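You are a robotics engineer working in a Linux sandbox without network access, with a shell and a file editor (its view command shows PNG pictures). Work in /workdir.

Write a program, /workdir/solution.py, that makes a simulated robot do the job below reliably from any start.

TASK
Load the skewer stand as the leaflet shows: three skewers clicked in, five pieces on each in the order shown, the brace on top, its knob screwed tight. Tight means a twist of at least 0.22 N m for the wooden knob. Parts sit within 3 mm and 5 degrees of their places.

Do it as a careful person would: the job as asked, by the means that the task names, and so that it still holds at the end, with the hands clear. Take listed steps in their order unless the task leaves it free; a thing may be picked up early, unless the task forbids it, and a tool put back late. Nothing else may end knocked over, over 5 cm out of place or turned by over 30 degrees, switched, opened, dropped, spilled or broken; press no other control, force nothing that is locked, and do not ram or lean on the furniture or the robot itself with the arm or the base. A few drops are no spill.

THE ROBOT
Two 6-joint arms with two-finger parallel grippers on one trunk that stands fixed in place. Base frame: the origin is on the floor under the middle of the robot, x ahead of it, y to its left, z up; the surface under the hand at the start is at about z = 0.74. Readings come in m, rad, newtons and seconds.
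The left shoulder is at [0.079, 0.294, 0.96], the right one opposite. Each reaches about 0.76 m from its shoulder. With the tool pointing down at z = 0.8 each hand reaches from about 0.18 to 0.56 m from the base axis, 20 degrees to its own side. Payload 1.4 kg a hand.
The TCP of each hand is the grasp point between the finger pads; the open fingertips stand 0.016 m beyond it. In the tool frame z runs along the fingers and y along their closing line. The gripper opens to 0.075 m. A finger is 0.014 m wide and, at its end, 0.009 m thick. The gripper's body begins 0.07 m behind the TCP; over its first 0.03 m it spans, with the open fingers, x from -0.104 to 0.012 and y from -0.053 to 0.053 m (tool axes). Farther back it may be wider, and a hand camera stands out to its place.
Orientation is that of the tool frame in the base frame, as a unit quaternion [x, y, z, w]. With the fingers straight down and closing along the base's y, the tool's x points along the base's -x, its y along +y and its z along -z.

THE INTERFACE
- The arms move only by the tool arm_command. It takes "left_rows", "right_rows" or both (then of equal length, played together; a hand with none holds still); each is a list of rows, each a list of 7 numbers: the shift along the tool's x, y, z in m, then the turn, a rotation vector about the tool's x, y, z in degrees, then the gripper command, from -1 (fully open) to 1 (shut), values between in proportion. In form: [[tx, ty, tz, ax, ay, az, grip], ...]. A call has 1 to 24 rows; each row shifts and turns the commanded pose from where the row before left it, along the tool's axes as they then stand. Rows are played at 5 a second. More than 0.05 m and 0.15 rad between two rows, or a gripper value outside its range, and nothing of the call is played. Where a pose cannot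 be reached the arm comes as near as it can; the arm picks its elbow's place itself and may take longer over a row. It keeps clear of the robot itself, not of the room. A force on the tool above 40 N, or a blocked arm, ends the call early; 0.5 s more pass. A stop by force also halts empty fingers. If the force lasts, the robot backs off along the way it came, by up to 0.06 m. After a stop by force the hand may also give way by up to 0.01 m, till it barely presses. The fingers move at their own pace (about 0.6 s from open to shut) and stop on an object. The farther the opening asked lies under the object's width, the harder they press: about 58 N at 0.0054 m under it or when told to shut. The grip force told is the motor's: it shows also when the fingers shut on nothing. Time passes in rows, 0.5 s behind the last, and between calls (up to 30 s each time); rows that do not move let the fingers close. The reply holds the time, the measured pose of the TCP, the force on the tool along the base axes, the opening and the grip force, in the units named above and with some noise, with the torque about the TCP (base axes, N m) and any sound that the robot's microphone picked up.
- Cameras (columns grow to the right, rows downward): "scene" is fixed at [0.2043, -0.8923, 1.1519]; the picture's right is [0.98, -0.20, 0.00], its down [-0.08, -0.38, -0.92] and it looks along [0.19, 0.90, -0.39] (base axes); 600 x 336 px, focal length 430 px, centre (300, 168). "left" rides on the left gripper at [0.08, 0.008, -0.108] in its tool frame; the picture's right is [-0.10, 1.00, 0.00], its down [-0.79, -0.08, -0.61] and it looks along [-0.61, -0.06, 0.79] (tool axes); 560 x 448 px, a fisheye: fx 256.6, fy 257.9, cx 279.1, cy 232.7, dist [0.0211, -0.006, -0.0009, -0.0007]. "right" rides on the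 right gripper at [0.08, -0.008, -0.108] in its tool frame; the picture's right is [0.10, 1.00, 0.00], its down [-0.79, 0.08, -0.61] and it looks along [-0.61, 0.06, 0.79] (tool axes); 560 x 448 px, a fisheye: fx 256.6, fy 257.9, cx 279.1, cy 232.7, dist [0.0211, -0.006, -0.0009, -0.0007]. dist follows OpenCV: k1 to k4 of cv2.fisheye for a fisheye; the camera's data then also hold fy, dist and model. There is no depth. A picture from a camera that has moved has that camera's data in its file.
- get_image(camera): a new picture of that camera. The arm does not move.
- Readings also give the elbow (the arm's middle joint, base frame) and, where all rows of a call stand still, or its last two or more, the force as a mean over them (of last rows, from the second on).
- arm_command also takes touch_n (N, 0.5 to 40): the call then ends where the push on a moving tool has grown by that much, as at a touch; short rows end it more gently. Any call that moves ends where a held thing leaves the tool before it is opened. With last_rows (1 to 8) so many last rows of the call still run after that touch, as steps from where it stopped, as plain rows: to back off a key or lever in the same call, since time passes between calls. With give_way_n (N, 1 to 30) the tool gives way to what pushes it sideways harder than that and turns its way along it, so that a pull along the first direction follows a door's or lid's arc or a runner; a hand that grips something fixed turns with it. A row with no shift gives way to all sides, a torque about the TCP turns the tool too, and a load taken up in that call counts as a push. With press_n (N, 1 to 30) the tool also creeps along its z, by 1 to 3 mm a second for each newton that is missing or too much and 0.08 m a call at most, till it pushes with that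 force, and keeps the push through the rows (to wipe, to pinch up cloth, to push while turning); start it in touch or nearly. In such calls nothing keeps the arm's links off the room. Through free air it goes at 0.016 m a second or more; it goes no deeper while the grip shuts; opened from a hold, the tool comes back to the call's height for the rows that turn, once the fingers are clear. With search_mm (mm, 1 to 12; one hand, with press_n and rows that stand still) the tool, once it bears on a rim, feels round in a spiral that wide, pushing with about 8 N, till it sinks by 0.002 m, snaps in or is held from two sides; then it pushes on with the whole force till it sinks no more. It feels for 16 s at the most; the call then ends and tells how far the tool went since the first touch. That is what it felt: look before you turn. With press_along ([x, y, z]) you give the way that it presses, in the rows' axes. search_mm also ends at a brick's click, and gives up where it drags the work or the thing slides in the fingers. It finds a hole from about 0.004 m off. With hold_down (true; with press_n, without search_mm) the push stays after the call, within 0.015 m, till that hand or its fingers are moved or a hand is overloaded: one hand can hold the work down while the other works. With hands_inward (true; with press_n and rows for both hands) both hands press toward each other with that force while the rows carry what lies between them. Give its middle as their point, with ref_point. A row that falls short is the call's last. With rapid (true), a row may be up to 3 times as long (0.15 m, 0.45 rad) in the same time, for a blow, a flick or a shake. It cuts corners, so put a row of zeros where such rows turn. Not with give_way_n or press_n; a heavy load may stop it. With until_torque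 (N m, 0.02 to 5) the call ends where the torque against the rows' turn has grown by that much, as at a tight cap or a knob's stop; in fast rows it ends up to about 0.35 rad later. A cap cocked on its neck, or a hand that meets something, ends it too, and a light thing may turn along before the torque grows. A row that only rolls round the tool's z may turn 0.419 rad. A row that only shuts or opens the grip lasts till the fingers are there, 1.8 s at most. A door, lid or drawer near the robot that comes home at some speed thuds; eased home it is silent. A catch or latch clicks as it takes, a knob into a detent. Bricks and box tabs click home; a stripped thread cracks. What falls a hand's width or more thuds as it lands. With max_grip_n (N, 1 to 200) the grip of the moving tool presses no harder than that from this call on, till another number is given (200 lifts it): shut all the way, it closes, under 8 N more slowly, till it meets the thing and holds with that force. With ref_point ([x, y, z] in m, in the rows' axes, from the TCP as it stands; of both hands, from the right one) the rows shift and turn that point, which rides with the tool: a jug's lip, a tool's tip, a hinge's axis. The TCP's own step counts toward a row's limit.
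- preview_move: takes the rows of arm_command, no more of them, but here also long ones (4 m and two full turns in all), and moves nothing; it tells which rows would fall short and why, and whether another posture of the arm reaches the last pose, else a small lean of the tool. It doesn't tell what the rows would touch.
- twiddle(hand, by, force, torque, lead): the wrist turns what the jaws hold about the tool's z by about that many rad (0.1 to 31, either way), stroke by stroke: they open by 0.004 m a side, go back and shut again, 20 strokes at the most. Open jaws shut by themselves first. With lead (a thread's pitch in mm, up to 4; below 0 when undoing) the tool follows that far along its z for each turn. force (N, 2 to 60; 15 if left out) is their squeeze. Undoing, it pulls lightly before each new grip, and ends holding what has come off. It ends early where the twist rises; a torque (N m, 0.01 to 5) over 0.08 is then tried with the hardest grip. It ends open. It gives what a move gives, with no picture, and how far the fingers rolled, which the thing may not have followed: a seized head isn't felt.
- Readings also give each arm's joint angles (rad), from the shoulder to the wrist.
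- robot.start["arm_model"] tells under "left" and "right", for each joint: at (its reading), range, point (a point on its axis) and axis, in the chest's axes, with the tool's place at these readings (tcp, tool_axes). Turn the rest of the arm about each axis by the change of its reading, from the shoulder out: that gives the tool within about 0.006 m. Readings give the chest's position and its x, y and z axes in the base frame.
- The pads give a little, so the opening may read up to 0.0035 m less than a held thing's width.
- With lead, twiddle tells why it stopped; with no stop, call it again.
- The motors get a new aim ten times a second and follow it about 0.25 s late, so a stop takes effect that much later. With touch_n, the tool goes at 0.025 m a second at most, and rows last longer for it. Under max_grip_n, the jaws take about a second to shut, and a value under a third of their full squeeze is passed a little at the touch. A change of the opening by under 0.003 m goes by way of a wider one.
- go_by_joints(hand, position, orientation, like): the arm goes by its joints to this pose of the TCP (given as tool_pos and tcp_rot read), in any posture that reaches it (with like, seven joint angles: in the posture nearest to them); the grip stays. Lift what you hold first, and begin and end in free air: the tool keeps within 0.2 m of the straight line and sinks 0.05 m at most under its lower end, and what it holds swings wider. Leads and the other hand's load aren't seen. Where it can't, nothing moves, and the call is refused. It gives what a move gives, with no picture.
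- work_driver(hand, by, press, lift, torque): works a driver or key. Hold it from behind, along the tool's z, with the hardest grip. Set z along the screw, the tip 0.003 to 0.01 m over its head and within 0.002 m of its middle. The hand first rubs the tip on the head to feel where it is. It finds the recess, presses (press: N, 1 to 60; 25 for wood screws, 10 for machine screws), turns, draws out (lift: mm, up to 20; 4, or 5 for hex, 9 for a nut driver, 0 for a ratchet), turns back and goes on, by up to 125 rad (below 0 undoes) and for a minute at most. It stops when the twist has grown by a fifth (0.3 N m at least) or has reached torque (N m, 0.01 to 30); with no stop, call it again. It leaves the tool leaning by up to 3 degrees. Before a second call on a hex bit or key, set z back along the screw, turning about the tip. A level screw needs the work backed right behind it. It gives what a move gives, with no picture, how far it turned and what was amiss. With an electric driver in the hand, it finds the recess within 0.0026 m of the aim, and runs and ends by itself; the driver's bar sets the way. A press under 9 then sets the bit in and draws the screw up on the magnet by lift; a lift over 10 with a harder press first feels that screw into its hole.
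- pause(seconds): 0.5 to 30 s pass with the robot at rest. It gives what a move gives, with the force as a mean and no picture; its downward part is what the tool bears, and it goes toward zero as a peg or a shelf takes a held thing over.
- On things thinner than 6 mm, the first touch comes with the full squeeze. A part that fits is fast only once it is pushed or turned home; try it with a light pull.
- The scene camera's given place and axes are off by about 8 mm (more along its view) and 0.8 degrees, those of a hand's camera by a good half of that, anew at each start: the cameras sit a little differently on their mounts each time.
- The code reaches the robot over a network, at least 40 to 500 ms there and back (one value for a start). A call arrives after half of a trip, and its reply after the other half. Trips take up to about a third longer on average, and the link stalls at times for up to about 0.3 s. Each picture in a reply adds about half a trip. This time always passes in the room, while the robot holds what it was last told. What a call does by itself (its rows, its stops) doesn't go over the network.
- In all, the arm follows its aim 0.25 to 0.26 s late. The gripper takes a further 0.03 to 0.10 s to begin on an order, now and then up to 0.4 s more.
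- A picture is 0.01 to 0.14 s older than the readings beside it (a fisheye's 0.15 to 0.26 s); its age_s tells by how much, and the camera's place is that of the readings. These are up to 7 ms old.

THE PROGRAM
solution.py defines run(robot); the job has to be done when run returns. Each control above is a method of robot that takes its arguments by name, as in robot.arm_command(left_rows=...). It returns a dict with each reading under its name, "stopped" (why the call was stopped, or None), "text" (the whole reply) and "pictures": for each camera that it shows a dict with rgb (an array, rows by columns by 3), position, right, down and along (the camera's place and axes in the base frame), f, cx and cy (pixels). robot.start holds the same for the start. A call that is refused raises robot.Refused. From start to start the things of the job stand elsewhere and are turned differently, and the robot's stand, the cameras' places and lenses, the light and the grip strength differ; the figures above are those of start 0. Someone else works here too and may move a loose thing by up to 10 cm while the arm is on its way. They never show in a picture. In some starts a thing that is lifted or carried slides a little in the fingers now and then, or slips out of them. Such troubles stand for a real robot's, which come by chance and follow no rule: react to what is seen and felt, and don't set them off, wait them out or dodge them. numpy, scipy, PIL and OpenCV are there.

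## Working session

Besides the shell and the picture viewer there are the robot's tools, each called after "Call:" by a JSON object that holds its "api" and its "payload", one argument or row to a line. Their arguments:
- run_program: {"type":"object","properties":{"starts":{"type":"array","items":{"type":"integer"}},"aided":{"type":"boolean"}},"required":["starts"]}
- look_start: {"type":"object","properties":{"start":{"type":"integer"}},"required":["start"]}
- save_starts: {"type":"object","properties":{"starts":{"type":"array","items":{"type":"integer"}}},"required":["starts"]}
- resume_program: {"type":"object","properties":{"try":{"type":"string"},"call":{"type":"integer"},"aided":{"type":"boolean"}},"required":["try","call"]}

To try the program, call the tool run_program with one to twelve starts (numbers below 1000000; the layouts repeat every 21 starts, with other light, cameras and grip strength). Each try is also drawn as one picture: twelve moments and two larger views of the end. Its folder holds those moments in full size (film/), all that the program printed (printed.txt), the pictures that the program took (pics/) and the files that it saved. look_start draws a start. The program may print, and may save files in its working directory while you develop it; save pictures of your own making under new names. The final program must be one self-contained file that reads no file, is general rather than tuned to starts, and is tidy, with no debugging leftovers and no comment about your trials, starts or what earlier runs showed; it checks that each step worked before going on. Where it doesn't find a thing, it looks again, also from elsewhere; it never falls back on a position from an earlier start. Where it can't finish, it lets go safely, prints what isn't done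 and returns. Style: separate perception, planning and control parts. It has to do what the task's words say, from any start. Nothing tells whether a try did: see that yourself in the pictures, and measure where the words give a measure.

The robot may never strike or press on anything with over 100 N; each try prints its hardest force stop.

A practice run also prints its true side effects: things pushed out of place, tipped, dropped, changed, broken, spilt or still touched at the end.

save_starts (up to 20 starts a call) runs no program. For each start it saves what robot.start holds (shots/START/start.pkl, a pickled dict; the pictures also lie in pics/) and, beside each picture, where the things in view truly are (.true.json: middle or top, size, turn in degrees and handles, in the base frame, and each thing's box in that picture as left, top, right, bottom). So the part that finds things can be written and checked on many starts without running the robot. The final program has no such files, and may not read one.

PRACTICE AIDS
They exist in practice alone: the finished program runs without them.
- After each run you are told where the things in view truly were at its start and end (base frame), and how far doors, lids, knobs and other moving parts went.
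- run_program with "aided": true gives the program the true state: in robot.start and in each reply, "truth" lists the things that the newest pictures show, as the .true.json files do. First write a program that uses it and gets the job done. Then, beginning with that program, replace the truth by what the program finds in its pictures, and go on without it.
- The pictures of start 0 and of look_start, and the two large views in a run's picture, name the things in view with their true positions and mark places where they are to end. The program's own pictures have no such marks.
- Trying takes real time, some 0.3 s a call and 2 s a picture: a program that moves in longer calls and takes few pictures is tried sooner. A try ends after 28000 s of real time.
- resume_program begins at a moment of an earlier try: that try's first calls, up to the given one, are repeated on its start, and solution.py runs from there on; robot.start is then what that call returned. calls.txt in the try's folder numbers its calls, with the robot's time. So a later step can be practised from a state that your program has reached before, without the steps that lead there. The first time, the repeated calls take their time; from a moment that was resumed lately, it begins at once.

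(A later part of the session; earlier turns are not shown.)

```bash
cd /workdir/dev; cat m5_plan.py
```

```text
# ======================================================================================
# Planning
# ======================================================================================

HOVER = 50 * MM
LIFT = 30 * MM
OVERHEAD = 22 * MM
LEAD_IN = 5 * MM
LEAST = 1.5 * MM

# The angles between the fingers and a thing's axis in the holds; the crosswise ones only serve to move a lying piece.
TILTS = np.array([-40, -30, -20, -10, 0, 10, 18, 25, 32, 38, 44, 50, 57, 64]) * DEG
CROSSWISE = np.array([-77, -64, -52, 77, 90]) * DEG

# The tilts (degrees) at which things may be let go on the table so that they come to rest at the first of them.
UPRIGHT = {**{kind: (0, 12, 24) for kind in PIECES}, BRACE: (0,), KNOB: (0, 8, 15)}
LYING = {**{kind: (90,) for kind in PIECES}, KNOB: (70, 85, 100), SKEWER: (87, 65, 45)}


def hand_spheres(gap):
    """Spheres (x, y, z, radius) in the tool frame that enclose the fingers, the gripper and its camera."""
    rows = [(11.5, 4.5, -2.5, 2.5, 2), (4, 4.5, -10, 2.5, 3), (-5, 5, -18, 2, 3), (-16, 7, -28, 0, 3),
            (-30, 9, -46, -2, 4), (-46, 12, -66, -5, 4), (-60, 13, -88, -5, 5)]
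    fingers = [(x, side * (gap / 2 / MM + r), z, r)
               for z, r, *span in rows for x in np.linspace(*span) for side in (-1, 1)]
    body = [(x, y, -82, 12) for x in np.linspace(-92, 0, 6) for y in np.linspace(-41, 41, 6)]
    back = [(x, y, -105, 20) for x in (-80, -44, -8) for y in (-30, 0, 30)] + [(-44, 0, -140, 40)]
    camera = [(87, 0, -117, 26), (55, 0, -118, 18), (25, 0, -115, 18)]
    return np.array(fingers + body + back + camera) * MM


def carried_spheres(kind, held):
    return np.c_[held.points(kind.pucks[:, :3]), np.hypot(*kind.pucks[:, 3:].T)]


def upright_pucks(kind, pose):
    """Upright cylinders (x, y, z, radius, half height) that enclose a thing at pose."""
    radius, half = kind.pucks[:, 3:].T
    rise, lean = abs(pose.axis[2]), norm(pose.axis[:2])
    return np.c_[pose.points(kind.pucks[:, :3]), np.hypot(radius, half * lean), half * rise + radius * lean]


class Obstacles:
    """What the arm has to keep clear of: the table and the boards below, and everything that stands on them."""

    def __init__(self, scene, without=()):
        stand = np.array([(0, 0, 91, 5, 91), (0, 0, 152, 10, 3)] + [(*at[:2] / MM, 13, 10.5, 13) for at in SOCKETS]) * MM
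        pucks = [np.c_[scene.stand.points(stand[:, :3]), stand[:, 3:]]]
        pucks += [upright_pucks(thing.kind, thing.pose) for thing in scene.loose if thing not in without]
        pucks += [upright_pucks(thing.kind, scene.stand @ thing.pose) for thing in scene.fitted]
        self.pucks, self.tray, self.tried = np.vstack(pucks), scene.stand.p, scene.tried
        self.boards = [(pose, np.r_[np.array(BOARD_SIZES[name]) * MM / 2 + 4 * MM, BOARD]) for name, pose in scene.boards.items()]
        slope = about(1, -55 * DEG)
        self.boxes = [(Pose([0, 0, 0.4]), (0.165, 0.42, 0.4)), (Pose([0, 0, 1.0]), (0.11, 0.2, 0.4)),
                      (scene.leaflet @ Pose(slope @ [0.15, 0, -0.05], slope), (0.15, 0.215, 0.05)),
                      (scene.boards["wood"] @ Pose([0.1025, 0, 0.02]), (0.017, 0.082, 0.011))]
        if not scene.brace_on_peg():
            self.boxes.append((scene.boards["wood"] @ PEG, (0.012, 0.012, 0.02)))

    @staticmethod
    def _from_boxes(boxes, points):
        outside = np.array([abs((points - pose.p) @ pose.R) - half for pose, half in boxes])
        return (norm(np.maximum(outside, 0)) + np.minimum(outside.max(-1), 0)).min(0)

    def gaps(self, centres, radii):
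        """For each set of spheres, its least distance from the floor and from everything else."""
        x, y, z = np.moveaxis(centres, -1, 0).astype(np.float32)
        radius, height = np.hypot(x - self.tray[0], y - self.tray[1]), z - TABLE
        floor = np.minimum(height - TRAY * (radius < 0.104), self._from_boxes(self.boards, centres))
        rim = np.hypot(radius - 0.104, np.maximum(height - 0.0145, 0)) - 0.004
        rest = np.minimum(rim, self._from_boxes(self.boxes, centres))
        low, high = centres.reshape(-1, 3).min(0) - 0.09, centres.reshape(-1, 3).max(0) + 0.09
        extent = self.pucks[:, [3, 3, 4]]
        near = np.all((self.pucks[:, :3] + extent > low) & (self.pucks[:, :3] - extent < high), 1)
        for px, py, pz, radius, half in self.pucks[near].astype(np.float32):
            out, over = np.sqrt((x - px) ** 2 + (y - py) ** 2) - radius, abs(z - pz) - half
            rest = np.minimum(rest, np.where((out > 0) & (over > 0), np.sqrt(out ** 2 + over ** 2), np.maximum(out, over)))
        return (floor - radii).min(-1), (rest - radii).min(-1)

    def arm_gaps(self, kin, q, spheres):
        centres = np.concatenate([kin.true_pose(q).points(spheres[:, :3]), kin.forearm(q)], -2)
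        return self.gaps(centres, np.r_[spheres[:, 3], [0.042] * 4])


def via_postures(kin, ends):
    """Postures that a route may pass through: the ends, lifted and drawn in, and a scatter between them."""
    tools = kin.true_pose(ends)
    inward = unit((kin.base - tools.p) * [1, 1, 0])
    shifts = np.array([rise * UP + back * inward for rise in (0.02, 0.05, 0.1, 0.16, 0.23) for back in (0, 0.05, 0.12)])
    lifted, room = kin.readings_for(tools[None].shifted(shifts))
    chance = np.random.default_rng(0)
    blend = np.clip(chance.uniform(-0.3, 1.3, (250, 1)), 0, 1)
    scatter = chance.normal([0, -0.2, -0.1, 0, 0, 0], [0.2, 0.25, 0.3, 0.3, 0.1, 0.1], (250, 6))
    scatter += ends[0] + blend * (ends[1] - ends[0])
    usable = (kin.inverse(kin.forward(scatter))[1] > 0.1) & (kin.forward(scatter).axis[:, 2] < -0.2)
    return np.vstack([ends, lifted[room > 0.05], scatter[usable]])


def route(kin, start, goal, obstacles, spheres, margin):
    """Postures by which the arm gets from start to goal, or None.

    Away from the ends it keeps the margin, and twice that over the floor, where something unseen may lie.
    """
    ends = np.array([start, goal])
    tight, places = np.array(obstacles.arm_gaps(kin, ends, spheres)) - 2 * MM, kin.true_pose(ends).p
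    margins, from_body = np.array([[2 * margin], [margin]]), min(*kin.body_gap(ends), 8 * MM) - 2 * MM

    def free(q):
        away = norm(kin.true_pose(q).p[:, None] - places)
        least = np.minimum((tight[:, None] + 9 * margin * away).min(-1), margins)
        return np.all(obstacles.arm_gaps(kin, q, spheres) > least, 0) & (kin.body_gap(q) > from_body)

    nodes = via_postures(kin, ends)
    nodes = nodes[free(nodes) | (np.arange(len(nodes)) < 2)]
    points = kin.true_pose(nodes).p
    lengths = 0.05 + norm(points[:, None] - points) + 0.1 * abs(nodes[:, None] - nodes).max(-1)
    checked = set()
    for _ in range(250):
        before = dijkstra(lengths, indices=1, return_predecessors=True)[1]
        way = [0]
        while way[-1] > 1 or len(way) == 1:
            way.append(before[way[-1]])
        if way[-1] < 0:
            break
        for a, b in zip(way, way[1:]):
            if (a, b) not in checked and not free(np.linspace(nodes[a], nodes[b], int(lengths[a, b] / 0.015))).all():
                lengths[a, b] = lengths[b, a] = np.inf
                break
            checked.add((a, b))
        else:
            return nodes[way[1:]]
    return None


def strain(kin, obstacles, stops, spheres, least=LEAST):
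    """What it costs to pass through tool poses (the last array dimension); infinite where it can't be done."""
    q, room = kin.readings_for(stops)
    room = room.min(-1)
    cost = np.full(room.shape, np.inf)
    within = (room > 0.04 + 10 * least) & (stops.axis[..., 0, 2] < -0.2)
    if within.any():
        floor, rest = (gap.min(-1) for gap in obstacles.arm_gaps(kin, q[within], spheres))
        cost[within] = np.where(np.minimum(floor, rest) > least, 0, np.inf) + (
            ramp(room[within], 0.4, 0.05) ** 2 + 1.5 * kin.stretch(q[within]).max(-1) ** 2
            + 0.3 * ramp(floor, 0.008, 0) + 3 * ramp(rest, 0.012, 0) ** 2
            + 0.05 * np.sum((q[within][:, 0, 4:] - Kinematics.SQUARE[4:]) ** 2, -1))
    return cost


def holds(kind, lying=False):
    """Tool poses in a thing's own frame that grip it, and a cost for each."""
    sectors = np.arange(0, 120, 15) * DEG if kind is BRACE else [0.0]
    tilts = np.r_[TILTS, CROSSWISE] if lying and kind in PIECES else TILTS
    tilt, tip, azimuth = (a.ravel() for a in np.meshgrid(tilts, kind.tips, sectors))
    R = leaning(azimuth, tilt)
    height = tip + 6 * MM * np.cos(tilt) + 7 * MM * abs(np.sin(tilt))
    hold = Pose(height[:, None] * UP - R @ ANCHOR, R)
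    cost = (tilt / (50 * DEG)) ** 2 + 2 * ramp(abs(tilt), 50 * DEG, 64 * DEG) + 20 * (tip - kind.tips.min())
    if kind is KNOB:
        from_below = Pose(-3 * MM * UP, about(0, np.pi)) @ hold
        return Pose(np.vstack([hold.p, from_below.p]), np.vstack([hold.R, from_below.R])), np.tile(cost, 2)
    return hold, np.where(np.isin(tilt, CROSSWISE), 0.5 + np.cos(tilt), cost)


def squared(kind, held, gap):
    """A thing's pose in the tool frame once the jaws have centred it and, as far as their gap tells, laid it square."""
    gripped = held.inverse().point(ANCHOR) * UP
    R = turn_onto(held.axis, held.axis * [1, 0, 1]) @ held.R
    if kind in PIECES and kind.symmetry:
        turns = np.arange(-45, 46, 3) * DEG
        spans = np.ptp((R @ about(2, turns))[:, 1] @ kind.body.T, axis=1)
        R = R @ about(2, turns[(abs(spans - MM - gap) + 0.003 * abs(turns)).argmin()])
    return Pose(held.point(gripped) * [1, 0, 1] - R @ gripped, R)


def backed_off(tool, distance):
    return tool.shifted(-distance * tool.axis)


def grasping(kin, obstacles, kind, grasps, least=LEAST):
    """What it costs to come in along the fingers, to grip and to lift; more for a grasp that has failed again and again."""
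    stops = backed_off(grasps[..., None], np.array([0, 0.4, 1, 0])[:, None] * HOVER)
    tries = sum((norm(grasps.p - tried.p) < 0.02) & (np.sum(grasps.R * tried.R, (-1, -2)) > 2.85) for tried in obstacles.tried)
    return 1.5 * np.maximum(tries - 1, 0) + strain(kin, obstacles, stops.shifted(np.outer([0, 0, 0, LIFT], UP)),
                                                   hand_spheres(kind.opening), least)


def picking(kin, obstacles, thing, hold):
    """For each hold, the best tool pose that takes the thing so, and its cost."""
    grasps = (thing.pose @ thing.kind.sides)[None] @ hold[:, None]
    costs = grasping(kin, obstacles, thing.kind, grasps) + thing.kind.skews
    return grasps[np.arange(len(costs)), costs.argmin(1)], costs.min(1)


# Where a thing is to go. ways holds its poses, by alternative and by stop on the way down, and costs what
# it costs to let go there. On the stand, seat is its last pose in the stand's frame and mouth the height
# at which its foot meets its mate; on the table both are None.
Goal = collections.namedtuple("Goal", "ways costs seat mouth")


def placing(kin, obstacles, kind, hold, goal, least=LEAST):
    """For each hold, the thing's first and last pose on its best way to the goal, and the cost."""
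    stops = goal.ways[None] @ hold[:, None, None]
    costs = strain(kin, obstacles, stops[..., None], hand_spheres(kind.opening), least)
    costs = np.maximum.accumulate(costs, -1) + goal.costs
    way, stop = np.unravel_index(costs.reshape(len(costs), -1).argmin(1), costs.shape[1:])
    return goal.ways[way, 0], goal.ways[way, stop], costs.min((1, 2))


def stand_goal(scene, kind, at, mouth, rises, turns=0.0):
    """The goal with its seat at a point of the stand; the thing may be let go at the given rises above it."""
    entry = mouth - at[2] - kind.foot[2]
    stops = Pose(np.outer([entry + OVERHEAD, entry - LEAD_IN, *rises], UP), about(2, np.asarray(turns)))
    ways = (scene.stand @ Pose(at) @ spins(kind.symmetry * (kind is BRACE)))[:, None] @ stops[None]
    return Goal(ways, np.r_[np.inf, np.inf, 15 * np.array(rises)], Pose(at), mouth)


def open_goals(scene, kind):
    """The places on the stand at which a thing of the kind is still wanted."""
    goals, tip = [], COLLAR_TOP + SKEWER_LENGTH
    for at in scene.seats(kind):
        if kind in PIECES:
            threaded = tip - at[2] - kind.height / 2 - 8 * MM
            goals.append(stand_goal(scene, kind, at, tip, np.linspace(threaded, max(threaded - 0.06, 4 * MM), 5)))
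        elif kind is KNOB:
            goal = stand_goal(scene, kind, at, STUD_TOP, [7.5 * MM] * 3, np.array([0, 0, -30, -60, -90]) * DEG)
            goals.append(goal._replace(costs=np.r_[[np.inf] * 4, 0]))
        else:
            goals.append(stand_goal(scene, kind, at, STUD_TOP if kind is BRACE else SOCKET_TOP, [0]))
    return goals


def lowest(kind, R):
    """The height of a thing's lowest point over its origin, in the attitudes R."""
    return (R[..., 2, :] @ np.vstack([kind.body, kind.foot]).T).min(-1)


def table_goals(scene, kind, without=(), lying=False):
    """Free places where a thing can be set down, the roomiest first."""
    tilts = np.array((LYING if lying else UPRIGHT)[kind]) * DEG
    attitudes = (spins(0).R[:, None] @ about(1, np.union1d(tilts, -tilts))).reshape(-1, 3, 3)
    costs = 3 * abs(angle_between(attitudes[..., 2], UP) - tilts[0])[:, None] + [np.inf, 0]
    middle = (kind.body[:, 2].max() + kind.body[:, 2].min()) / 2 * UP
    origins = -(attitudes @ middle) * [1, 1, 0] - np.outer(lowest(kind, attitudes), UP)
    obstacles, reach, spots = Obstacles(scene, without), norm(kind.body - middle).max(), []
    for x, y in itertools.product(np.arange(0.22 + reach, 0.54, 0.035), np.arange(-0.53 + reach, 0.4, 0.035)):
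        at = np.array([x, y, TABLE])
        at[2], distance = scene.levels(at)[-1], norm((at - scene.stand.p)[:2])
        room = obstacles.gaps(np.array([[at + 0.015 * UP]]), reach)[1][0]
        if room > 0.012 and abs(scene.over_edge(at)) > min(reach, 0.03) + 0.005 and distance > 0.11:
            spots.append((min(room, 0.06) - 0.2 * distance, at))
    places = []
    for _, at in sorted(spots, key=lambda spot: -spot[0]):
        places += [at] * all(norm(at - other) > 0.06 for other in places)
    return [Goal(Pose(at + origins, attitudes)[:, None].shifted(np.outer([LIFT, 0], UP)), costs, None, None)
            for at in places[:20]]


def rested(kind, pose):
    """How a thing comes to rest that is let go on the table at pose."""
    tilt = LYING[kind][0] * DEG if kind in LYING and angle_between(pose.axis, UP) > 35 * DEG else 0.0
    R = turn_onto(pose.axis, np.cos(tilt) * UP + np.sin(tilt) * unit(pose.axis * [1, 1, 0])) @ pose.R
    return Pose(pose.p + (lowest(kind, pose.R) - lowest(kind, R)) * UP, R)


# One hand takes thing with the tool at grasp, that is by hold, and lets go of it at the pose end of goal.
Transfer = collections.namedtuple("Transfer", "cost side thing grasp hold goal end")


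def transfers(kins, scene, things, goals, without=()):
    """For each pair of a thing and the index of a goal, the cheapest transfer, where there is any."""
    kind, found = things[0].kind, {}
    hold, awkward = holds(kind, lying=goals[0].seat is None and abs(things[0].pose.axis[2]) < 0.5)
    for side, kin in kins.items():
        picks = [picking(kin, Obstacles(scene, [thing, *without]), thing, hold) for thing in things]
        usable = np.flatnonzero(np.any([np.isfinite(cost) for _, cost in picks], 0))
        for index, goal in enumerate(goals if len(usable) else ()):
            gone = things if len(things) == 1 else []
            _, ends, place = placing(kin, Obstacles(scene, [*gone, *without]), kind, hold[usable], goal)
            for thing, (grasps, pick) in zip(things, picks):
                total = (awkward + pick)[usable] + place
                best = total.argmin()
                if total[best] < found.get((thing, index), [np.inf])[0]:
                    found[thing, index] = Transfer(total[best], side, thing, grasps[usable[best]], hold[usable[best]],
                                                   goal, ends[best])
    return found


def cheapest(options):
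    return min(filter(None, options), key=lambda option: option.cost, default=None)


def direct_transfer(kins, scene, things, goals):
    """The first step of the cheapest way to bring things to goals, each with one hand and one grip, or None."""
    found = transfers(kins, scene, things, goals)
    slots = [*range(len(goals)), *[None] * (len(things) - len(goals))]
    plans = [[found[pair] for pair in zip(things, order) if pair in found] for order in set(itertools.permutations(slots))]
    return cheapest(min(plans, key=lambda plan: sum(step.cost - 20 for step in plan)))


def detour(kins, scene, thing, goals):
    """The cheapest transfer to a place on the table from which the thing can go on to one of the goals, or None.

    A knob on its head is turned over in two goes, so it only has to get as far as lying on its side.
    """
    kind, best = thing.kind, None
    upturned, lying = kind is KNOB and thing.pose.axis[2] < -0.5, kind in LYING and abs(thing.pose.axis[2]) < 0.5
    places = [] if upturned or kind is SKEWER else table_goals(scene, kind, [thing])
    places += table_goals(scene, kind, [thing], lying=True) if upturned or lying else []
    firsts = transfers(kins, scene, [thing], places).values() if places else []
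    goals = table_goals(scene, kind, [thing])[:5] if upturned else goals
    for first in sorted(firsts, key=lambda first: first.cost):
        if best and best.cost < first.cost + 1:
            break
        onward = cheapest(transfers(kins, scene, [Thing(kind, rested(kind, first.end))], goals, [thing]).values())
        if onward and (best is None or first.cost + onward.cost < best.cost):
            best = first._replace(cost=first.cost + onward.cost)
    return best


def clearing(kins, scene, thing):
    """A transfer that takes away the nearest piece or the knob that hinders the taking of a thing, or None."""
    near = sorted((other for other in scene.loose if other is not thing and other.kind.skin),
                  key=lambda other: norm(other.pose.p - thing.pose.p))[:4]

    def ways(gone):
        return sum(np.isfinite(picking(kin, Obstacles(scene, [thing, *gone]), thing, holds(thing.kind)[0])[1]).sum()
                   for kin in kins.values())

    for other in sorted(near, key=lambda other: -ways([other])):
        if ways(near) > ways([]):
            away = cheapest(transfers(kins, scene, [other], table_goals(scene, other.kind)[:8]).values())
            if away:
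                return away
    return None


def next_transfer(kins, scene, kind):
    """What to move next so that a thing of the kind gets to the stand, or None."""
    things, goals = scene.of_kind(kind), open_goals(scene, kind)
    best = direct_transfer(kins, scene, things, goals) if things else None
    if best:
        failures = sum(norm(tried.p - best.grasp.p) < 0.025 for tried in scene.tried)
        best = best._replace(cost=best.cost + max(failures - 1, 0) + 10 * (kind is KNOB and best.thing.pose.axis[2] < 0.9))
    if best is None or best.cost > 4.5:
        detours = [detour(kins, scene, thing, goals) for thing in ([best.thing] if best else things)]
        best = cheapest([best and best._replace(cost=best.cost - 1), *detours])
    return best or cheapest(clearing(kins, scene, thing) for thing in things)


def straying(kins, at):
    """How far a place for the stand lies outside the zone in which both hands work well on it."""
    return max(abs(at[0] - 0.405) - 0.08, *(norm((at - kin.base)[:2]) - 0.585 for kin in kins.values()))


def tray_passes(scene, end):
    """Whether the stand's tray has a free way to the pose end, and bare table there."""
    rim = scene.stand.toward(end, np.linspace(0, 1, 9)).points(0.1 * heading(np.arange(48) * np.pi / 24) + 0.012 * UP)
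    floor, rest = Obstacles(scene.with_stand_at(end.shifted([-9, 0, 0]))).gaps(rim, 0.008)
    return floor[-1] > 3 * MM and rest.min() > min(rest[0] - MM, 6 * MM)


def stand_transfer(kins, scene, end):
    """The cheapest transfer that carries the stand by its stud to the pose end, or None."""
    hold, awkward = holds(STUD)
    usable = np.split(np.arange(len(awkward)), 2)[not scene.lacking(BRACE)]
    hold, options = STUD.twins[None] @ hold[usable][:, None], []
    stops = scene.stand.toward(end, [0, 0.5, 1])
    for side, kin in kins.items():
        cost = awkward[usable, None] + sum(grasping(kin, Obstacles(scene.with_stand_at(stops[i])), STUD, stops[i] @ hold)
                                           for i in range(3))
        best = np.unravel_index(cost.argmin(), cost.shape)
        if np.isfinite(cost[best]):
            options.append(Transfer(cost[best], side, Thing(STUD, scene.stand), scene.stand @ hold[best], hold[best], None, end))
    return cheapest(options)


def homing(kins, free, scene):
    """A transfer by one of the free arms that brings the stand back within good reach, if it has been moved from there."""
    def cost(shift):
        return 4 * max(straying(kins, scene.stand.p + shift) + 0.03, 0) + norm(shift)

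    if straying(kins, scene.stand.p) < 0 or not scene.lacking(KNOB):
        return None
    shifts = sorted(np.mgrid[-8:9, -8:9, 0:1].reshape(3, -1).T * 0.015, key=cost)
    ends = (scene.stand.shifted(shift) for shift in shifts if cost(shift) < cost(np.zeros(3)) - 0.05)
    ends = itertools.islice((end for end in ends if tray_passes(scene, end)), 8)
    return next(filter(None, (stand_transfer(free, scene, end) for end in ends)), None)


def best_stroke(kins, scene, knob):
    """The hand, its first pose and the angle of the longest clockwise stroke round the knob, or None."""
    azimuths, best = np.arange(270, -271, -10) * DEG, (0.0, None)
    obstacles, spheres = Obstacles(scene), hand_spheres(KNOB.opening)
    for (side, kin), tilt in itertools.product(kins.items(), np.arange(0, 31, 5) * DEG):
        R = leaning(azimuths, tilt)
        tools = Pose(knob - 7 * MM * UP - R @ ANCHOR, R)
        usable = np.isfinite(strain(kin, obstacles, tools[:, None].shifted(np.outer([0, -0.008, 0.02], UP)), spheres))
        edges = np.flatnonzero(np.diff(np.r_[0, usable, 0])).reshape(-1, 2)
        for first, after in edges:
            spare = max(0, after - first - 20) // 2
            angle = azimuths[first + spare] - azimuths[after - 1 - spare]
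            if angle - 2 * tilt > best[0]:
                best = (angle - 2 * tilt, (side, tools[first + spare], angle))
    return best[1]
```

```bash
cd /workdir/dev; cat m6_arm.py; cat rec.py; cat ed.py
```

```text
# ======================================================================================
# Control
# ======================================================================================

class Arm:
    """Drives one arm along joint paths, making up for the friction in its joints.

    The joints' commanded angles can't be read: aim is an estimate of them, and doubt its variance.
    """

    DEAD_BAND = np.array([5, 11, 11, 7, 7, 6]) * 1e-3
    WIDEST = 0.075

    def __init__(self, robot, side, readings):
        self.robot, self.side, self.readings = robot, side, readings
        self.kin = Kinematics(readings["arm_model"][side], np.array(readings["chest position"], float))
        self.aim, self.doubt = self.q, np.full(6, 0.005 ** 2)
        self.opening = self.WIDEST
        self.heard = ""

    def read(self, name):
        return np.array(self.readings[f"{self.side}_{name}"], float)

    @property
    def q(self):
        return self.read("joint angles")[self.kin.joints]

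    @property
    def gap(self):
        return float(self.read("finger_gap"))

    def send(self, steps, **options):
        """Plays steps (shift and turn in the tool's axes) with the present opening; returns why it was stopped, or None."""
        grip, rows = float(np.clip(1 - 2 * self.opening / self.WIDEST, -1, 1)), []
        for shift, spin in np.reshape(steps, (-1, 2, 3)):
            count = 1 + int(max(norm(shift) / 0.049, norm(spin) / 0.148))
            rows += [[*map(float, np.r_[turn(-spin * i / count) @ shift, spin / DEG] / count), grip] for i in range(count)]
        for first in range(0, len(rows), 24):
            reply = self.robot.arm_command(**{self.side + "_rows": rows[first:first + 24]}, **options)
            self.readings.update(reply)
            self.heard += " ".join(line for line in reply["text"].splitlines() if line.startswith("heard"))
            for line in reply["text"].splitlines():  #DEV
                if not line.startswith(('left_', 'right_', 'chest', 'left j', 'right j', 'clock', 'stops so far', 'taken')): print('    >', self.robot.n, line[:110])  #DEV
            if reply["stopped"] or "out of reach" in reply["text"]:
                return reply["stopped"] or "out of reach"
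        return None

    def jaws(self, opening, **options):
        self.opening = opening
        self.send(np.zeros(6), **options)

    def paced(self, path, stride):
        """The path cut into rows of at most stride, with a gentle start and end."""
        dense = np.vstack([np.linspace(a, b, 20, endpoint=False) for a, b in zip(path, path[1:])] + [path[-1]])
        tool = self.kin.forward(dense)
        swing = norm(turn_vector(np.swapaxes(tool.R[:-1], 1, 2) @ tool.R[1:]))
        bend = abs(np.diff(dense[:, 2])) / np.interp(self.kin.stretch(dense[1:]), [0, 0.25, 1], [0.16, 0.07, 0.025])
        cost = np.r_[0, np.cumsum(np.max([norm(np.diff(tool.p, axis=0)) / stride, swing / 0.12, bend], 0) + 1e-9)]
        count = int(np.ceil(cost[-1] + 1.2)) if cost[-1] > 0.3 else 1
        pace = np.ones(count)
        pace[0], pace[-1] = 0.5, 0.3
        at = np.cumsum(pace) / pace.sum() * cost[-1]
        return np.stack([np.interp(at, cost, joint) for joint in dense.T], 1)

    def follow(self, goals, touching=False, **options):
        """Takes the joint readings through goals, one a row; returns why it was stopped, or None.

        A joint moves only once its aim leads it by the dead band, so the aims run ahead of the goals.
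        A stretched arm strays, so it is checked after fewer rows. A stop leaves the aim at the tool.
        """
        rows = 6 if self.kin.stretch(goals).max() > 0.25 else 22
        for part in np.array_split(goals, -(-len(goals) // rows)):
            at, aims, run = self.q, [self.aim], np.zeros(6)
            lead, short = self.aim - at, abs(part[-1] - at) < 0.02
            for goal in part:
                step = (goal - at) * (abs(goal - at) > 1e-3)
                at, run = at + step, step + run * (np.sign(step) * run >= 0)
                lead = np.sign(run) * np.maximum(0.9 * self.DEAD_BAND, np.sign(run) * lead * short)
                aims.append(at + lead)
            aimed = self.kin.forward(np.array(aims + aims[-1:]))
            steps = aimed[:-1].inverse() @ aimed[1:]
            stopped = self.send(np.hstack([steps.p, turn_vector(steps.R)]), **options)
            if stopped:
                self.aim, self.doubt = self.q, np.full(6, 0.01 ** 2)
                return stopped
            self.aim = aims[-1]
            if not touching:
                self.correct_aim(lead, abs(run) > 0.03)
        return None

    def correct_aim(self, lead, moved):
        """In free air, a joint that has moved trails its aim by the dead band, and none by much more."""
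        surprise = (self.q + lead - self.aim) * moved
        self.doubt = np.maximum(self.doubt + 0.001 ** 2, surprise ** 2 - 0.007 ** 2)
        gain = self.doubt / (self.doubt + 0.004 ** 2) * moved
        limit = 1.3 * self.DEAD_BAND + 0.006
        self.aim, self.doubt = np.clip(self.aim + gain * surprise, self.q - limit, self.q + limit), self.doubt * (1 - gain)


class Hand(Arm):
    """An arm with its camera and its load (a thing with its pose in the tool frame), moved in terms of true poses."""

    def __init__(self, robot, side, readings):
        super().__init__(robot, side, readings)
        tool = Pose(self.read("tool_pos"), Rotation.from_quat(self.read("tcp_rot")).as_matrix())
        self.mount = tool.inverse() @ camera_pose(readings["pictures"][side])
        self.load = None

    @property
    def tool(self):
        return self.kin.true_pose(self.q)

    @property
    def foot(self):
        """Where the lowest point on the load's axis is."""
        return self.foot_at(self.q)

    def foot_at(self, q):
        return (self.kin.true_pose(q) @ self.load.pose).point(self.load.kind.foot)

    def grips(self, kind):
        return max(kind.width - 5 * MM, 0.4 * kind.width) < self.gap < kind.opening - 8 * MM

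    def look(self):
        picture = self.robot.get_image(camera=self.side)["pictures"][self.side]
        return View(picture, self.kin, self.q, self.mount, self.gap)

    def past_the_load(self, view):
        """The view without what the jaws hold."""
        parts = self.load.kind.parts if self.load else []
        return view.without([(view.tool @ self.load.pose).points(1.05 * part.body) for part in parts])

    def spheres(self):
        if self.load is None:
            return hand_spheres(max(self.gap, self.opening))
        return np.vstack([hand_spheres(self.gap), carried_spheres(self.load.kind, self.load.pose)])

    def through(self, postures, stride=0.04):
        legs = zip([self.q, *postures], postures)
        return self.follow(np.vstack([self.paced(np.array(leg), stride) for leg in legs]))

    def line(self, goal, stride=0.015, **options):
        """Moves the tool straight toward goal, as far as it reaches; returns why it was stopped, or None."""
        fractions = np.linspace(0, 1, 2 + int(norm(goal.p - self.tool.p) / 0.01))[1:]
        path, room = self.kin.readings_for(self.tool.toward(goal, fractions))
        path = path[np.minimum.accumulate(room) > 0.01]
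        return self.follow(self.paced(np.vstack([self.q, path]), stride), **options) if len(path) else "out of reach"

    def spin(self, tool, centre, angle, sink=0.0, stride=0.02, **options):
        """Takes the tool from the pose tool round the vertical through centre, sinking by sink on the way."""
        share = np.linspace(0, 1, 3 + int(abs(angle) / 0.15))
        poses = Pose(centre - np.outer(share * sink, UP), about(2, share * angle)) @ tool.shifted(-centre)
        path, room = self.kin.readings_for(poses)
        path = path[np.minimum.accumulate(room) > 0.01]
        return self.follow(self.paced(path, stride), **options) if len(path) > 1 else "out of reach"

    def nudge(self, point, axes, shift, twist=0.0):
        """Shifts a point of the tool by a little along two axes and twists it, with the wrist alone, which is the most exact."""
        probes = self.kin.true_pose(self.q + np.vstack([np.zeros(6), np.eye(6)[3:] * 1e-4]))
        moved = np.c_[probes.point(point) @ axes[:, :2], turn_vector(probes.R @ probes.R[0].T) @ axes[:, 2]]
        weights = np.array([1, 1, 0.064 if twist else 0.002])
        step = np.linalg.lstsq((moved[1:] - moved[0]).T * 1e4 * weights[:, None], np.r_[shift, twist] * weights, rcond=None)[0]
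        self.follow(np.array([self.q + np.r_[0, 0, 0, step / max(1, abs(step).max() / 0.1)]]))

    def short_of(self, grasp):
        """How far the jaws have yet to go to grasp, in its axes."""
        return (grasp.point(ANCHOR) - self.tool.point(ANCHOR)) @ grasp.R

    def centre(self, grasp):
        """Sets the jaws on the line along which they come in to grasp."""
        for tolerance in (1.5 * MM, 2 * MM, 2.5 * MM):
            if norm(self.short_of(grasp)[:2]) > tolerance:
                self.nudge(ANCHOR, grasp.R, self.short_of(grasp)[:2])

    def close_in(self, grasp):
        """Takes the jaws to grasp, without turning them, or till they touch something."""
        self.line(self.tool.shifted(grasp.R @ self.short_of(grasp)), touch_n=12)

    def dipped(self, height):
        """The posture with the load's foot at height. Where the shoulder alone takes it nearly straight there,
        the other joints are left as they are, since every joint that moves adds to the error."""
        drop, way = self.foot[2] - height, self.foot_at(self.q + np.eye(6)[1] * 0.02) - self.foot
        if norm(way[:2]) < 0.35 * abs(way[2]):
            return self.q - np.eye(6)[1] * 0.02 * drop / way[2]
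        return self.kin.readings_for(self.tool.shifted(-drop * UP))[0]

    def dip(self, height, **options):
        return self.follow(np.linspace(self.q, self.dipped(height), 4)[1:], **options)

    def aim_at(self, mouth, tolerance, yaw=None):
        """Sets the load, a little above mouth, so that a dip takes its foot there, turned to yaw if that matters."""
        for _ in range(6):
            if not 2.5 * MM < self.foot[2] - mouth[2] < 16 * MM:
                self.dip(mouth[2] + 7 * MM)
            miss = (mouth - self.foot_at(self.dipped(mouth[2])))[:2]
            twist = 0.0 if yaw is None else wrap(yaw - bearing((self.tool @ self.load.pose).R[:, 0]), self.load.kind.symmetry)
            print('      aim', miss / MM, 'twist %.1f height %.1f' % (twist / DEG, (self.foot[2] - mouth[2]) / MM))  #DEV
            if norm(miss) < tolerance and abs(twist) < 0.7 * DEG:
                break
            self.nudge(self.load.pose.point(self.load.kind.foot), np.eye(3), miss, twist)

    def lower(self, mouth, depth, force):
        """Lowers the load's foot to depth below mouth, or till it meets the force; returns how deep it got."""
        self.line(self.tool.shifted(mouth - depth * UP - self.foot), touching=True, touch_n=force)
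        print('    lowered %.1f of %.1f' % ((mouth[2] - self.foot[2]) / MM, depth / MM), 'off', (self.foot - mouth)[:2] / MM, 'F', self.read('contact_force'), 'gap %.1f' % (self.gap / MM))  #DEV
        return mouth[2] - self.foot[2]

    def wind_up(self, centre, torque):
        """Twists what the jaws hold clockwise by small steps; returns the torque that it bears, up to about torque."""
        resting = self.read("moment")[2]
        for _ in range(12):
            self.spin(self.tool, centre, -0.017, touching=True)
            print('      twist %.2f' % (self.read("moment")[2] - resting), self.read("moment"), 'az %.1f' % (bearing(self.tool.R[:, 1]) / DEG))  #DEV
            if min(self.read("moment")[2], self.read("moment")[2] - resting) > torque:
                break
        return min(self.read("moment")[2], self.read("moment")[2] - resting)

# ---- development only ----
import pickle, time, glob as _glob, os as _os
KINDS_ = {k.name: k for k in PIECES + [SKEWER, BRACE, KNOB, STUD]}
def _enc(o):
    if isinstance(o, Pose): return ('@pose', o.p.copy(), o.R.copy())
    if isinstance(o, Kind): return ('@kind', o.name)
    if isinstance(o, Thing): return ('@thing', {k: _enc(v) for k, v in o.__dict__.items()})
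    if isinstance(o, list): return [_enc(v) for v in o]
    if isinstance(o, dict): return {k: _enc(v) for k, v in o.items()}
    if isinstance(o, np.ndarray): return o.copy()
    return o
def _dec(o):
    if isinstance(o, tuple) and o and isinstance(o[0], str):
        if o[0] == '@pose': return Pose(o[1], o[2])
        if o[0] == '@kind': return KINDS_[o[1]]
        if o[0] == '@thing':
            t = Thing.__new__(Load if 'taken' in o[1] else Thing); t.__dict__ = _dec(o[1]); return t
    if isinstance(o, list): return [_dec(v) for v in o]
    if isinstance(o, dict): return {k: _dec(v) for k, v in o.items()}
    return o
def snapshot(job):
    return dict(scene=job.scene and _enc(job.scene.__dict__),
                hands={s: _enc({**{k: v for k, v in h.__dict__.items() if k not in ('robot', 'readings', 'kin')}, 'error': h.kin.error, 'q': h.q, 'gap': h.gap}) for s, h in job.hands.items()})
def restore(job, snap):
    job.scene = Scene.__new__(Scene); job.scene.__dict__ = {'tried': [], **_dec(snap['scene'])}
    for s, h in job.hands.items():
        d = _dec(snap['hands'][s]); h.kin.error = d.pop('error'); d.pop('q'); d.pop('gap'); h.__dict__.update(d)
class Rec:
    def __init__(s, robot):
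        s._r=robot; s.start=robot.start; s.Refused=robot.Refused; s.log=[('start',{},robot.start)]; s.tag=''; s.n=0; s.job=None
    def __getattr__(s,n):
        f=getattr(s._r,n)
        def g(**k):
            s.n+=1
            snap=s.job and snapshot(s.job)
            r=f(**k); s.log.append((n,dict(k,tag=s.tag,snap=snap),r)); return r
        return g
    def save(s):
        s.log.append(('end',dict(snap=s.job and snapshot(s.job)),{}))
        pickle.dump(s.log,open('log.pkl','wb'))
def resumed(robot, folder, call):
    """A job in the state it had after the given call of an earlier try."""
    log=pickle.load(open('/workdir/runs/%s/log.pkl'%folder,'rb'))
    now=robot.start; robot.start=log[0][2]; job=Job(robot); readings=job.hands['left'].readings
    for n,k,r in log[1:call+1]:
        if 'clock' in r: readings.update(r)
    restore(job,log[call+1][1]['snap']); robot.log=log[:call+1]; robot.n=call; robot.job=job
    return job
_follow=Arm.follow
def _logged(self,goals,*p,**o):
    a=(self.q,self.aim-self.q,self.doubt.copy());r=_follow(self,goals,*p,**o)
    self.robot.log[-1][1]['follow']=(self.side,*a,goals,self.q,self.aim-self.q);return r
Arm.follow=_logged
np.set_printoptions(suppress=True,precision=2,linewidth=200)
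_run=run
_init=Job.__init__
def _job_init(self,robot):
    _init(self,robot); robot.job=self
Job.__init__=_job_init
def main(robot): _run(robot)
def run(robot):
    robot=Rec(robot)
    try: main(robot)
    finally: robot.save()
def sub(f,a,b,n=1):
    s=open(f).read(); assert s.count(a)==n,(f,a,s.count(a)); open(f,'w').write(s.replace(a,b))
def between(f,a,b,new):
    s=open(f).read(); assert s.count(a)==1,(f,a,s.count(a)); i=s.index(a); j=s.index(b,i+1); open(f,'w').write(s[:i]+new+s[j:])
```

```bash
cd /workdir/dev; sed -n 1,330p m4_things.py
```

```text
# ======================================================================================
# Perception: the things on the table
# ======================================================================================

TABLE = 0.74
BOARD = 10 * MM

SOCKETS = 64 * MM * heading(np.array([180, 60, -60]) * DEG)
SOCKET_TOP = 26.5 * MM
COLLAR_TOP = 30.5 * MM
SKEWER_LENGTH = 147 * MM
SHOULDER_TOP = 155.5 * MM
BRACE_TOP = 169.5 * MM
STUD_TOP = 182 * MM
TRAY = 5 * MM
RIM_PARTS = [Part("dark", lathe((107.8, 18.4), (99, 0), corners=120), 17.4 * MM)]
SOCKET_PARTS = [Part("brass", lathe((10.8, 5), (10.8, 26.4)) + at, 12 * MM) for at in SOCKETS]
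POST_PARTS = [Part(None, lathe((4.9, 20), (4.9, 154.5)), 30 * MM), Part(None, lathe((10.1, 154.5), (10.1, 155.4))),
              Part(None, lathe((3.65, 155.4), (3.65, 181.9)))]
SHAFT = lathe((2.95, 0), (2.95, 136.6), (0.4, 146.8), corners=16)
PEG = Pose([-0.045, 0, 0.026])
BOARD_SIZES = {"white": (319.6, 209.7), "wood": (269.5, 189.7)}


def on_table(xy, yaw=0.0, height=0.0):
    return Pose([xy[0], xy[1], TABLE + height], about(2, yaw))


def board_parts(name):
    return [Part(name, slab(*BOARD_SIZES[name], 12, (0, 0), (0, 10)), 9 * MM)]


def spins(period):
    """Turns about a thing's axis that leave it looking the same; a period of 0 stands for a round thing."""
    return Pose(np.zeros(3), about(2, np.arange(0, 2 * np.pi - 0.01, period or 15 * DEG)))


class Kind:
    """A sort of loose thing, in its own frame with z along its axis.

    parts give its outline and holes what shows besides from close by, pucks (x, y, z, radius, half height)
    enclose it, width is what the jaws span, tips the heights at which the fingertips may end, symmetry the turn
    after which it looks the same (0 if round), and skin the ranges of hue and chroma by which it is known.
    It can be gripped alike in each of the attitudes in sides, at the cost in skews.
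    """

    def __init__(self, name, parts, pucks, width, tips, symmetry=0, skin=None, holes=()):
        self.name, self.parts, self.holes, self.symmetry, self.skin = name, parts, list(holes), symmetry * DEG, skin
        self.pucks, self.width, self.tips = np.array(pucks, float) * MM, width * MM, np.array(tips) * MM
        self.body = np.vstack([part.body for part in parts])
        self.height = np.ptp(self.body[:, 2])
        self.foot = (self.pucks[:, 2] - self.pucks[:, 4]).min() * UP
        self.opening = self.width + 14 * MM
        self.twins = self.sides = spins(self.symmetry)
        self.skews = 0.0

    def matches(self, view, pixels):
        """Whether the patch that the pixels span has this kind's skin."""
        hue, chroma = view.skin(pixels)
        return self.skin[0] < hue < self.skin[1] and self.skin[2] < chroma < self.skin[3]

    def close_up(self, view, pose):
        """The parts that show from close by."""
        return self.parts + self.holes

    def like(self, pose, other):
        """Of the poses in which the thing looks the same as in pose, the one turned most like other."""
        twins = pose @ self.twins
        twin = twins[np.sum(twins.R * other.R, (1, 2)).argmax()]
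        return twin if self.symmetry else Pose(twin.p, turn_onto(other.axis, twin.axis) @ other.R)


class Piece(Kind):
    """A piece of food: round or square with rounded edges, a hole along its axis, and alike at both ends."""

    def __init__(self, name, width, height, corner, edge, skin):
        rounding = [(edge, -height / 2), (0.3 * edge, 0.3 * edge - height / 2), (0, edge - height / 2)]
        body = slab(width, width, corner, *rounding, *[(inset, -z) for inset, z in rounding])
        super().__init__(name, [Part(name, body)], [(0, 0, 0, norm(body[:, :2]).max() / MM, height / 2)], width,
                         [z - height / 2 for z in (12, 8, 3.5) if height - z > 11], 90 * (corner < width / 2), skin)
        self.twins, self.sides = (Pose(np.zeros(3), np.vstack([R, about(0, np.pi) @ R])) for R in (self.twins.R, spins(0).R))
        spans = np.ptp(self.sides.inverse().points(body)[..., 1], axis=-1)
        self.skews = 3 * ramp(spans - self.width, 0.5 * MM, 6.5 * MM)
        self.opening = max(self.opening, spans.max() + 10 * MM)

    def close_up(self, view, pose):
        facing = unit(view.pose.p - pose.p) @ pose.axis
        hole = Part(None, lathe((4.5, np.sign(facing) * self.height / 2 / MM)))
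        return self.parts + [hole] * int(abs(facing) > 0.3)


PIECES = [Piece("onion", 34.7, 18, 17.35, 1.3, (-48, -15, 0.2, 1.5)),
          Piece("pork", 30.5, 27, 7.8, 2.0, (8, 28, 0.2, 0.44)),
          Piece("pickle", 29.0, 19, 14.5, 1.4, (86, 115, 0.45, 1.5)),
          Piece("sausage", 30.8, 23, 15.4, 1.2, (10, 30, 0.44, 1.2)),
          Piece("pineapple", 30.7, 20, 6.4, 2.2, (72, 85, 0.55, 1.5))]
SKEWER = Kind("skewer", [Part("steel", lathe((10.3, -0.6))), Part(None, SHAFT, 8 * MM)],
              [(0, 0, -2, 9.5, 2), (0, 0, -12, 5, 5)] + [(0, 0, z, 3, 10) for z in range(17, 138, 20)], 5.8, (90, 100))
BRACE_ARM = slab(44, 12.7, 0.1, (0, 5.1)) + [0.035, 0, 0]
BRACE = Kind("brace", [Part("steel", lathe((15.1, 14.2)))]
             + [Part("steel", BRACE_ARM @ about(2, bearing(at)).T) for at in SOCKETS]
             + [Part("steel", lathe((10.25, 5.9)) + at) for at in SOCKETS],
             [(0, 0, 7, 15, 7)] + [(*at[:2] * f / MM, 3, 9.8, 3) for at in SOCKETS for f in (0.4, 0.7, 1)],
             29, (6.5,), 120,
             holes=[Part(None, lathe((4.7, 14.21)))] + [Part(None, lathe((4.3, 5.91)) + at) for at in SOCKETS])
KNOB = Kind("knob", [Part("knob", lathe((10.4, -12.3), (17.6, -6.4), (17.6, 4.3), (16.2, 6.4))),
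                     Part(None, lathe((10.4, -27), (10.4, -12.3)))],
            [(0, 0, -1, 17.6, 7.4), (0, 0, -17.5, 10.4, 9.5)], 35, (-6,), 0, (32, 44, 0.4, 0.9))
STUD = Kind("stud", POST_PARTS[2:], [(0, 0, 169, 3.65, 13)], 7.3, (159, 171.5))
WANTED = {SKEWER: 3, **{kind: 3 for kind in PIECES}, BRACE: 1, KNOB: 1}


class Thing:
    def __init__(self, kind, pose):
        self.kind, self.pose = kind, pose


class Load(Thing):
    """A thing in the jaws: its pose in the tool frame, that pose as it was taken, and whether it has bumped since."""

    def __init__(self, kind, pose, bumped=False):
        super().__init__(kind, pose)
        self.taken, self.bumped = pose, bumped


def guess_stand(view):
    """A rough pose of the stand, from brass sockets on a dark tray."""
    spots = []
    for blob in view.blobs("brass"):
        spot = view.on_level(blob.mean(0), TABLE + 0.018)
        around = spot + 0.03 * heading(np.arange(12) * np.pi / 6)
        if 0.2 < spot[0] < 0.7 and abs(spot[1]) < 0.45 and view.at("dark", around).mean() > 0.6:
            spots.append(spot)
    disc = lathe((35, 18), (90, 18), corners=18)
    best, least = None, 0.75
    for a, b in itertools.permutations(spots, 2):
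        if abs(norm(b - a) - norm(SOCKETS[1] - SOCKETS[0])) < 0.025:
            yaw = bearing(b - a) - bearing(SOCKETS[1] - SOCKETS[0])
            middle = (a + b) / 2 - about(2, yaw) @ (SOCKETS[0] + SOCKETS[1]) / 2
            pose = on_table(middle, wrap(yaw, 120 * DEG))
            points = pose.points(disc)
            score = view.at("dark", points)[view.sees(points)].sum() / max(view.sees(points).sum(), 20)
            if score > least:
                best, least = pose, score
    return best


def fit_from_afar(view, parts, pose, doubt, reaches):
    """A fixed thing in a picture whose own pose is uncertain by doubt (shift, turn)."""
    relative = view.pose.inverse() @ pose
    return Fit([view], parts, lambda x: view.pose.nudged(-x) @ relative, np.repeat(doubt, 3), reaches)


def plan_view(views, material, height, step):
    """A map of the table: grid points at a height, and how much they look like the material."""
    flat = np.mgrid[0.14:0.86:step, -0.70:0.52:step].transpose(1, 2, 0)
    grid = np.dstack([flat, np.full(flat.shape[:2], TABLE + height)])
    total, weights = 0.0, 1e-9
    for view in views:
        uv, sight = view.project(grid), grid - view.pose.p
        weight = (sample(view.free, uv) > 0.99) * (sight[..., 2] / norm(sight) ** 2) ** 4
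        total, weights = total + sample(view.colour(material), uv) * weight, weights + weight
    return grid, (total / weights).astype(np.float32)


def best_match(grid, plan, pattern, radius, yaws):
    """Where a pattern (a function of x and y: 1 on the material, -1 off it) suits a map best, and how well."""
    step = grid[1, 0, 0] - grid[0, 0, 0]
    count = int(radius / step)
    offsets = np.mgrid[-count:count + 1, -count:count + 1].transpose(1, 2, 0) * step
    best = (-np.inf, None)
    for yaw in yaws:
        wanted = pattern(*np.moveaxis(offsets @ about(2, yaw)[:2, :2], 2, 0))
        kernel = (wanted > 0) / np.sum(wanted > 0) - (wanted < 0) / np.sum(wanted < 0)
        score = cv2.filter2D(plan, -1, kernel.astype(np.float32), borderType=cv2.BORDER_CONSTANT)
        at = np.unravel_index(score.argmax(), score.shape)
        if score[at] > best[0]:
            best = (score[at], Pose(grid[at], about(2, yaw)))
    return best


def find_board(views, name):
    half = np.array(BOARD_SIZES[name]) * MM / 2

    def pattern(x, y):
        outside = np.maximum(abs(x) - half[0], abs(y) - half[1])
        return -np.sign(outside) * (abs(outside) < 0.03)

    score, pose = best_match(*plan_view(views, name, BOARD, 0.004), pattern, norm(half + 0.03),
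                             np.arange(-90, 90, 3) * DEG)
    fit = fit_pose(views, board_parts(name), pose.shifted(-BOARD * UP), (0.01, 1e-5, 1e-5, 3 * DEG), (8, 4))
    return fit.pose if score > 0.4 else None


def find_leaflet(views, stand):
    """The middle of the leaflet's foot, the edge of the paper beyond the stand."""
    grid, plan = plan_view(views, "white", 0.0, 0.004)
    ahead = grid - stand.p
    plan *= (abs(ahead[..., 0] - 0.24) < 0.14) & (abs(ahead[..., 1]) < 0.4)
    return best_match(grid, plan, lambda x, y: np.sign(x) * (abs(x) < 0.016) * (abs(y) < 0.21), 0.22,
                      np.arange(-30, 31, 2) * DEG)[1]


def find_brace(views):
    def pattern(x, y):
        along, across = (np.stack([x, y], -1) @ axes[:, :2].T / 0.064 for axes in (SOCKETS, np.cross(UP, SOCKETS)))
        outside = np.hypot(along - np.clip(along, 0, 0.066), across).min(-1) - 0.006
        return (outside < 0) * 1.0 - ((outside > 0.006) & (outside < 0.02))

    guesses = [best_match(*plan_view(views, "steel", height, 0.003), pattern, 0.095, np.arange(0, 120, 5) * DEG)[1]
               for height in (0.011, 0.031)]
    fit = max((fit_pose(views, BRACE.parts, guess.shifted(-0.005 * UP), (0.005, 0.006, 6 * DEG, 5 * DEG), (7, 4, 3, 2))
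               for guess in guesses), key=lambda fit: fit.support)
    return [Thing(BRACE, fit.pose)] if fit.agreement > 0.45 else []


def find_skewers(views, board):
    """The skewers that stand in the holder on the wooden board."""
    fits = [fit_pose(views, SKEWER.parts[:1], board @ Pose([0.1025, y, 0.0345]), (0.003, 1e-5, 1e-5, 1e-5), (4, 2))
            for y in (0.055, 0.0, -0.055)]
    return [Thing(SKEWER, fit.pose) for fit in fits if fit.agreement > 0.15]


def spot(view, kinds):
    """(kind, middle) for each patch that has the colour and about the size of a thing on the table."""
    spots = []
    for kind in kinds:
        for blob in view.blobs(kind.name, 30):
            at = view.on_level(blob.mean(0), TABLE + (0.022 if kind is KNOB else BOARD / 2 + kind.height / 2))
            if kind.matches(view, blob) and 0.16 < at[0] < 0.86 and abs(at[1]) < 0.7:
                rim = silhouette(view, Pose(at), kind.parts[0].body)[1]
                size = len(blob) / cv2.contourArea(rim.astype(np.float32))
                if (0.25 if kind is KNOB else 0.5) < size < 1.5 and sample(view.free, rim).mean() > 0.85:
                    spots.append((kind, at))
    return spots


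def gather(views, kinds, stand):
    """(kind, middle, views that show it) for each thing spotted, the best attested first."""
    groups = []
    for view in views:
        for kind, at in spot(view, kinds):
            if norm(stand.points(SOCKETS)[:, :2] - at[:2]).min() < 0.022:
                continue
            sight = at - view.pose.p
            entry = (at, (sight[2] / norm(sight) ** 2) ** 4, view)
            group = next((g for k, g in groups if k is kind and norm(g[0][0] - at) < 0.024), None)
            if group is None:
                groups.append((kind, [entry]))
            else:
                group.append(entry)
                group.sort(key=lambda e: -e[1])
    groups.sort(key=lambda item: -sum(e[1] ** 0.25 for e in item[1]))
    return [(kind, np.average([e[0] for e in group], 0, [e[1] for e in group]), [e[2] for e in group])
            for kind, group in groups]


def hole_evidence(views, kind, pose):
    """How clearly a dark hole shows where a piece at pose would have one, from 0 to 1."""
    if kind not in PIECES:
        return 0.7
    evidence, weights = 0.0, 0.1
    for view in views:
        facing = unit(view.pose.p - pose.p) @ pose.axis
        z = np.sign(facing) * kind.height / 2 / MM
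        hole, flesh = (view.at("shade", pose.points(lathe((r, z), corners=10))).mean() for r in (1.5, 8))
        weight = max(abs(facing) - 0.25, 0)
        evidence, weights = evidence + weight * np.clip((hole - flesh) / 0.4, 0, 1), weights + weight
    return evidence / weights


def fit_resting(views, kind, at, R, level, tilt_spread, reaches=(5, 3, 2)):
    """Fits a thing whose lowest point rests at level, starting from the attitude R."""
    def place(x):
        turned = turn(x[3:]) @ R
        return Pose([at[0] + x[0], at[1] + x[1], level + x[2] - (kind.body @ turned[2]).min()], turned)

    spread = [0.008, 0.008, 1.2 * MM, tilt_spread, tilt_spread, 25 * DEG]
    return Fit(views, kind.parts, place, spread, reaches)


def resting_poses(views, kind, at, levels, by_edge):
    """How a piece or the knob near at may lie: (score, pose) for flat, leaning and on its side, the best first."""
    def best(attitudes, levels, tilt_spread, penalty):
        fits = [fit_resting(views, kind, start(level), R, level, tilt_spread) for R in attitudes for level in levels]
        scores = [fit.agreement + 0.3 * hole_evidence(views, kind, fit.pose) for fit in fits]
        return max(scores) - penalty, fits[np.argmax(scores)].pose

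    def start(level):
        return at if len(views) > 1 else views[0].on_level(views[0].project(at), level + kind.height / 2)

    yaws = [about(2, yaw * DEG) for yaw in ((0, 30, 60) if kind.symmetry else (0,))]
    ways = [about(2, azimuth * DEG) for azimuth in range(0, 360, 45)]
    found = [best(yaws + [about(0, np.pi)] * (kind is KNOB), levels, 0.3 * DEG, 0.0)]
    if found[0][0] < 1.08:
        leaning_ = [way @ about(1, 25 * DEG) @ way.T @ found[0][1].R for way in ways[::2]]
        lying = [way @ about(1, 70 * DEG) for way in ways] if kind is KNOB else [way @ about(1, np.pi / 2) for way in ways[:4]]
        found += [best(leaning_, levels[:1], 15 * DEG, 0.07 if by_edge else 0.2), best(lying, levels, 3 * DEG, 0.07)]
    return sorted(found, key=lambda item: -item[0])


class Landmark:
    """A fixed outline for the bundle adjustment; spread is (level shift, height, tilt, turn)."""

    def __init__(self, parts, pose, spread=(0.03, 1e-5, 1e-5, 10 * DEG)):
        self.parts, self.pose, self.spread = parts, pose, np.array(spread)[[0, 0, 1, 2, 2, 3]]


def adjust(views, landmarks, arms, reach, matches=None):
    """Bundle adjustment: the joint errors of the given arms, the views' poses and the landmarks' poses together."""
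    if matches is None:
        matches = [(i, j, trace(view, mark.pose, mark.parts, reach))
                   for i, view in enumerate(views) for j, mark in enumerate(landmarks)]
    rows = [(np.full(found.sum(), i), np.full(found.sum(), j), points[found],
             unit(np.cross(*(views[i].rays(edge[found] + k * normal[found, ::-1] * [1, -1]) for k in (0, 1))))
             @ views[i].pose.R * views[i].focal[0])
            for i, j, (points, edge, normal, found) in matches if found.sum() > max(8, 0.5 * len(found))]
    if not rows:
        return
    seen_in, part_of, points, planes = (np.concatenate(column) for column in zip(*rows))
    q, mounts = np.array([view.q for view in views]), stack([view.mount for view in views])
    read = stack([view.kin.true_pose(view.q) for view in views])
    places, freedom = stack([mark.pose for mark in landmarks]), np.array([mark.spread for mark in landmarks])
    slack = np.repeat([0.8 * MM, 0.15 * DEG], 3)
    sizes = np.cumsum([len(arms) * len(Kinematics.ERROR_SPREAD), 6 * len(views)])

    def unpack(x):
        errors, strays, moves = np.split(x, sizes)
        errors = errors.reshape(-1, len(Kinematics.ERROR_SPREAD)) * Kinematics.ERROR_SPREAD
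        tools = Pose(read.p, read.R)
```

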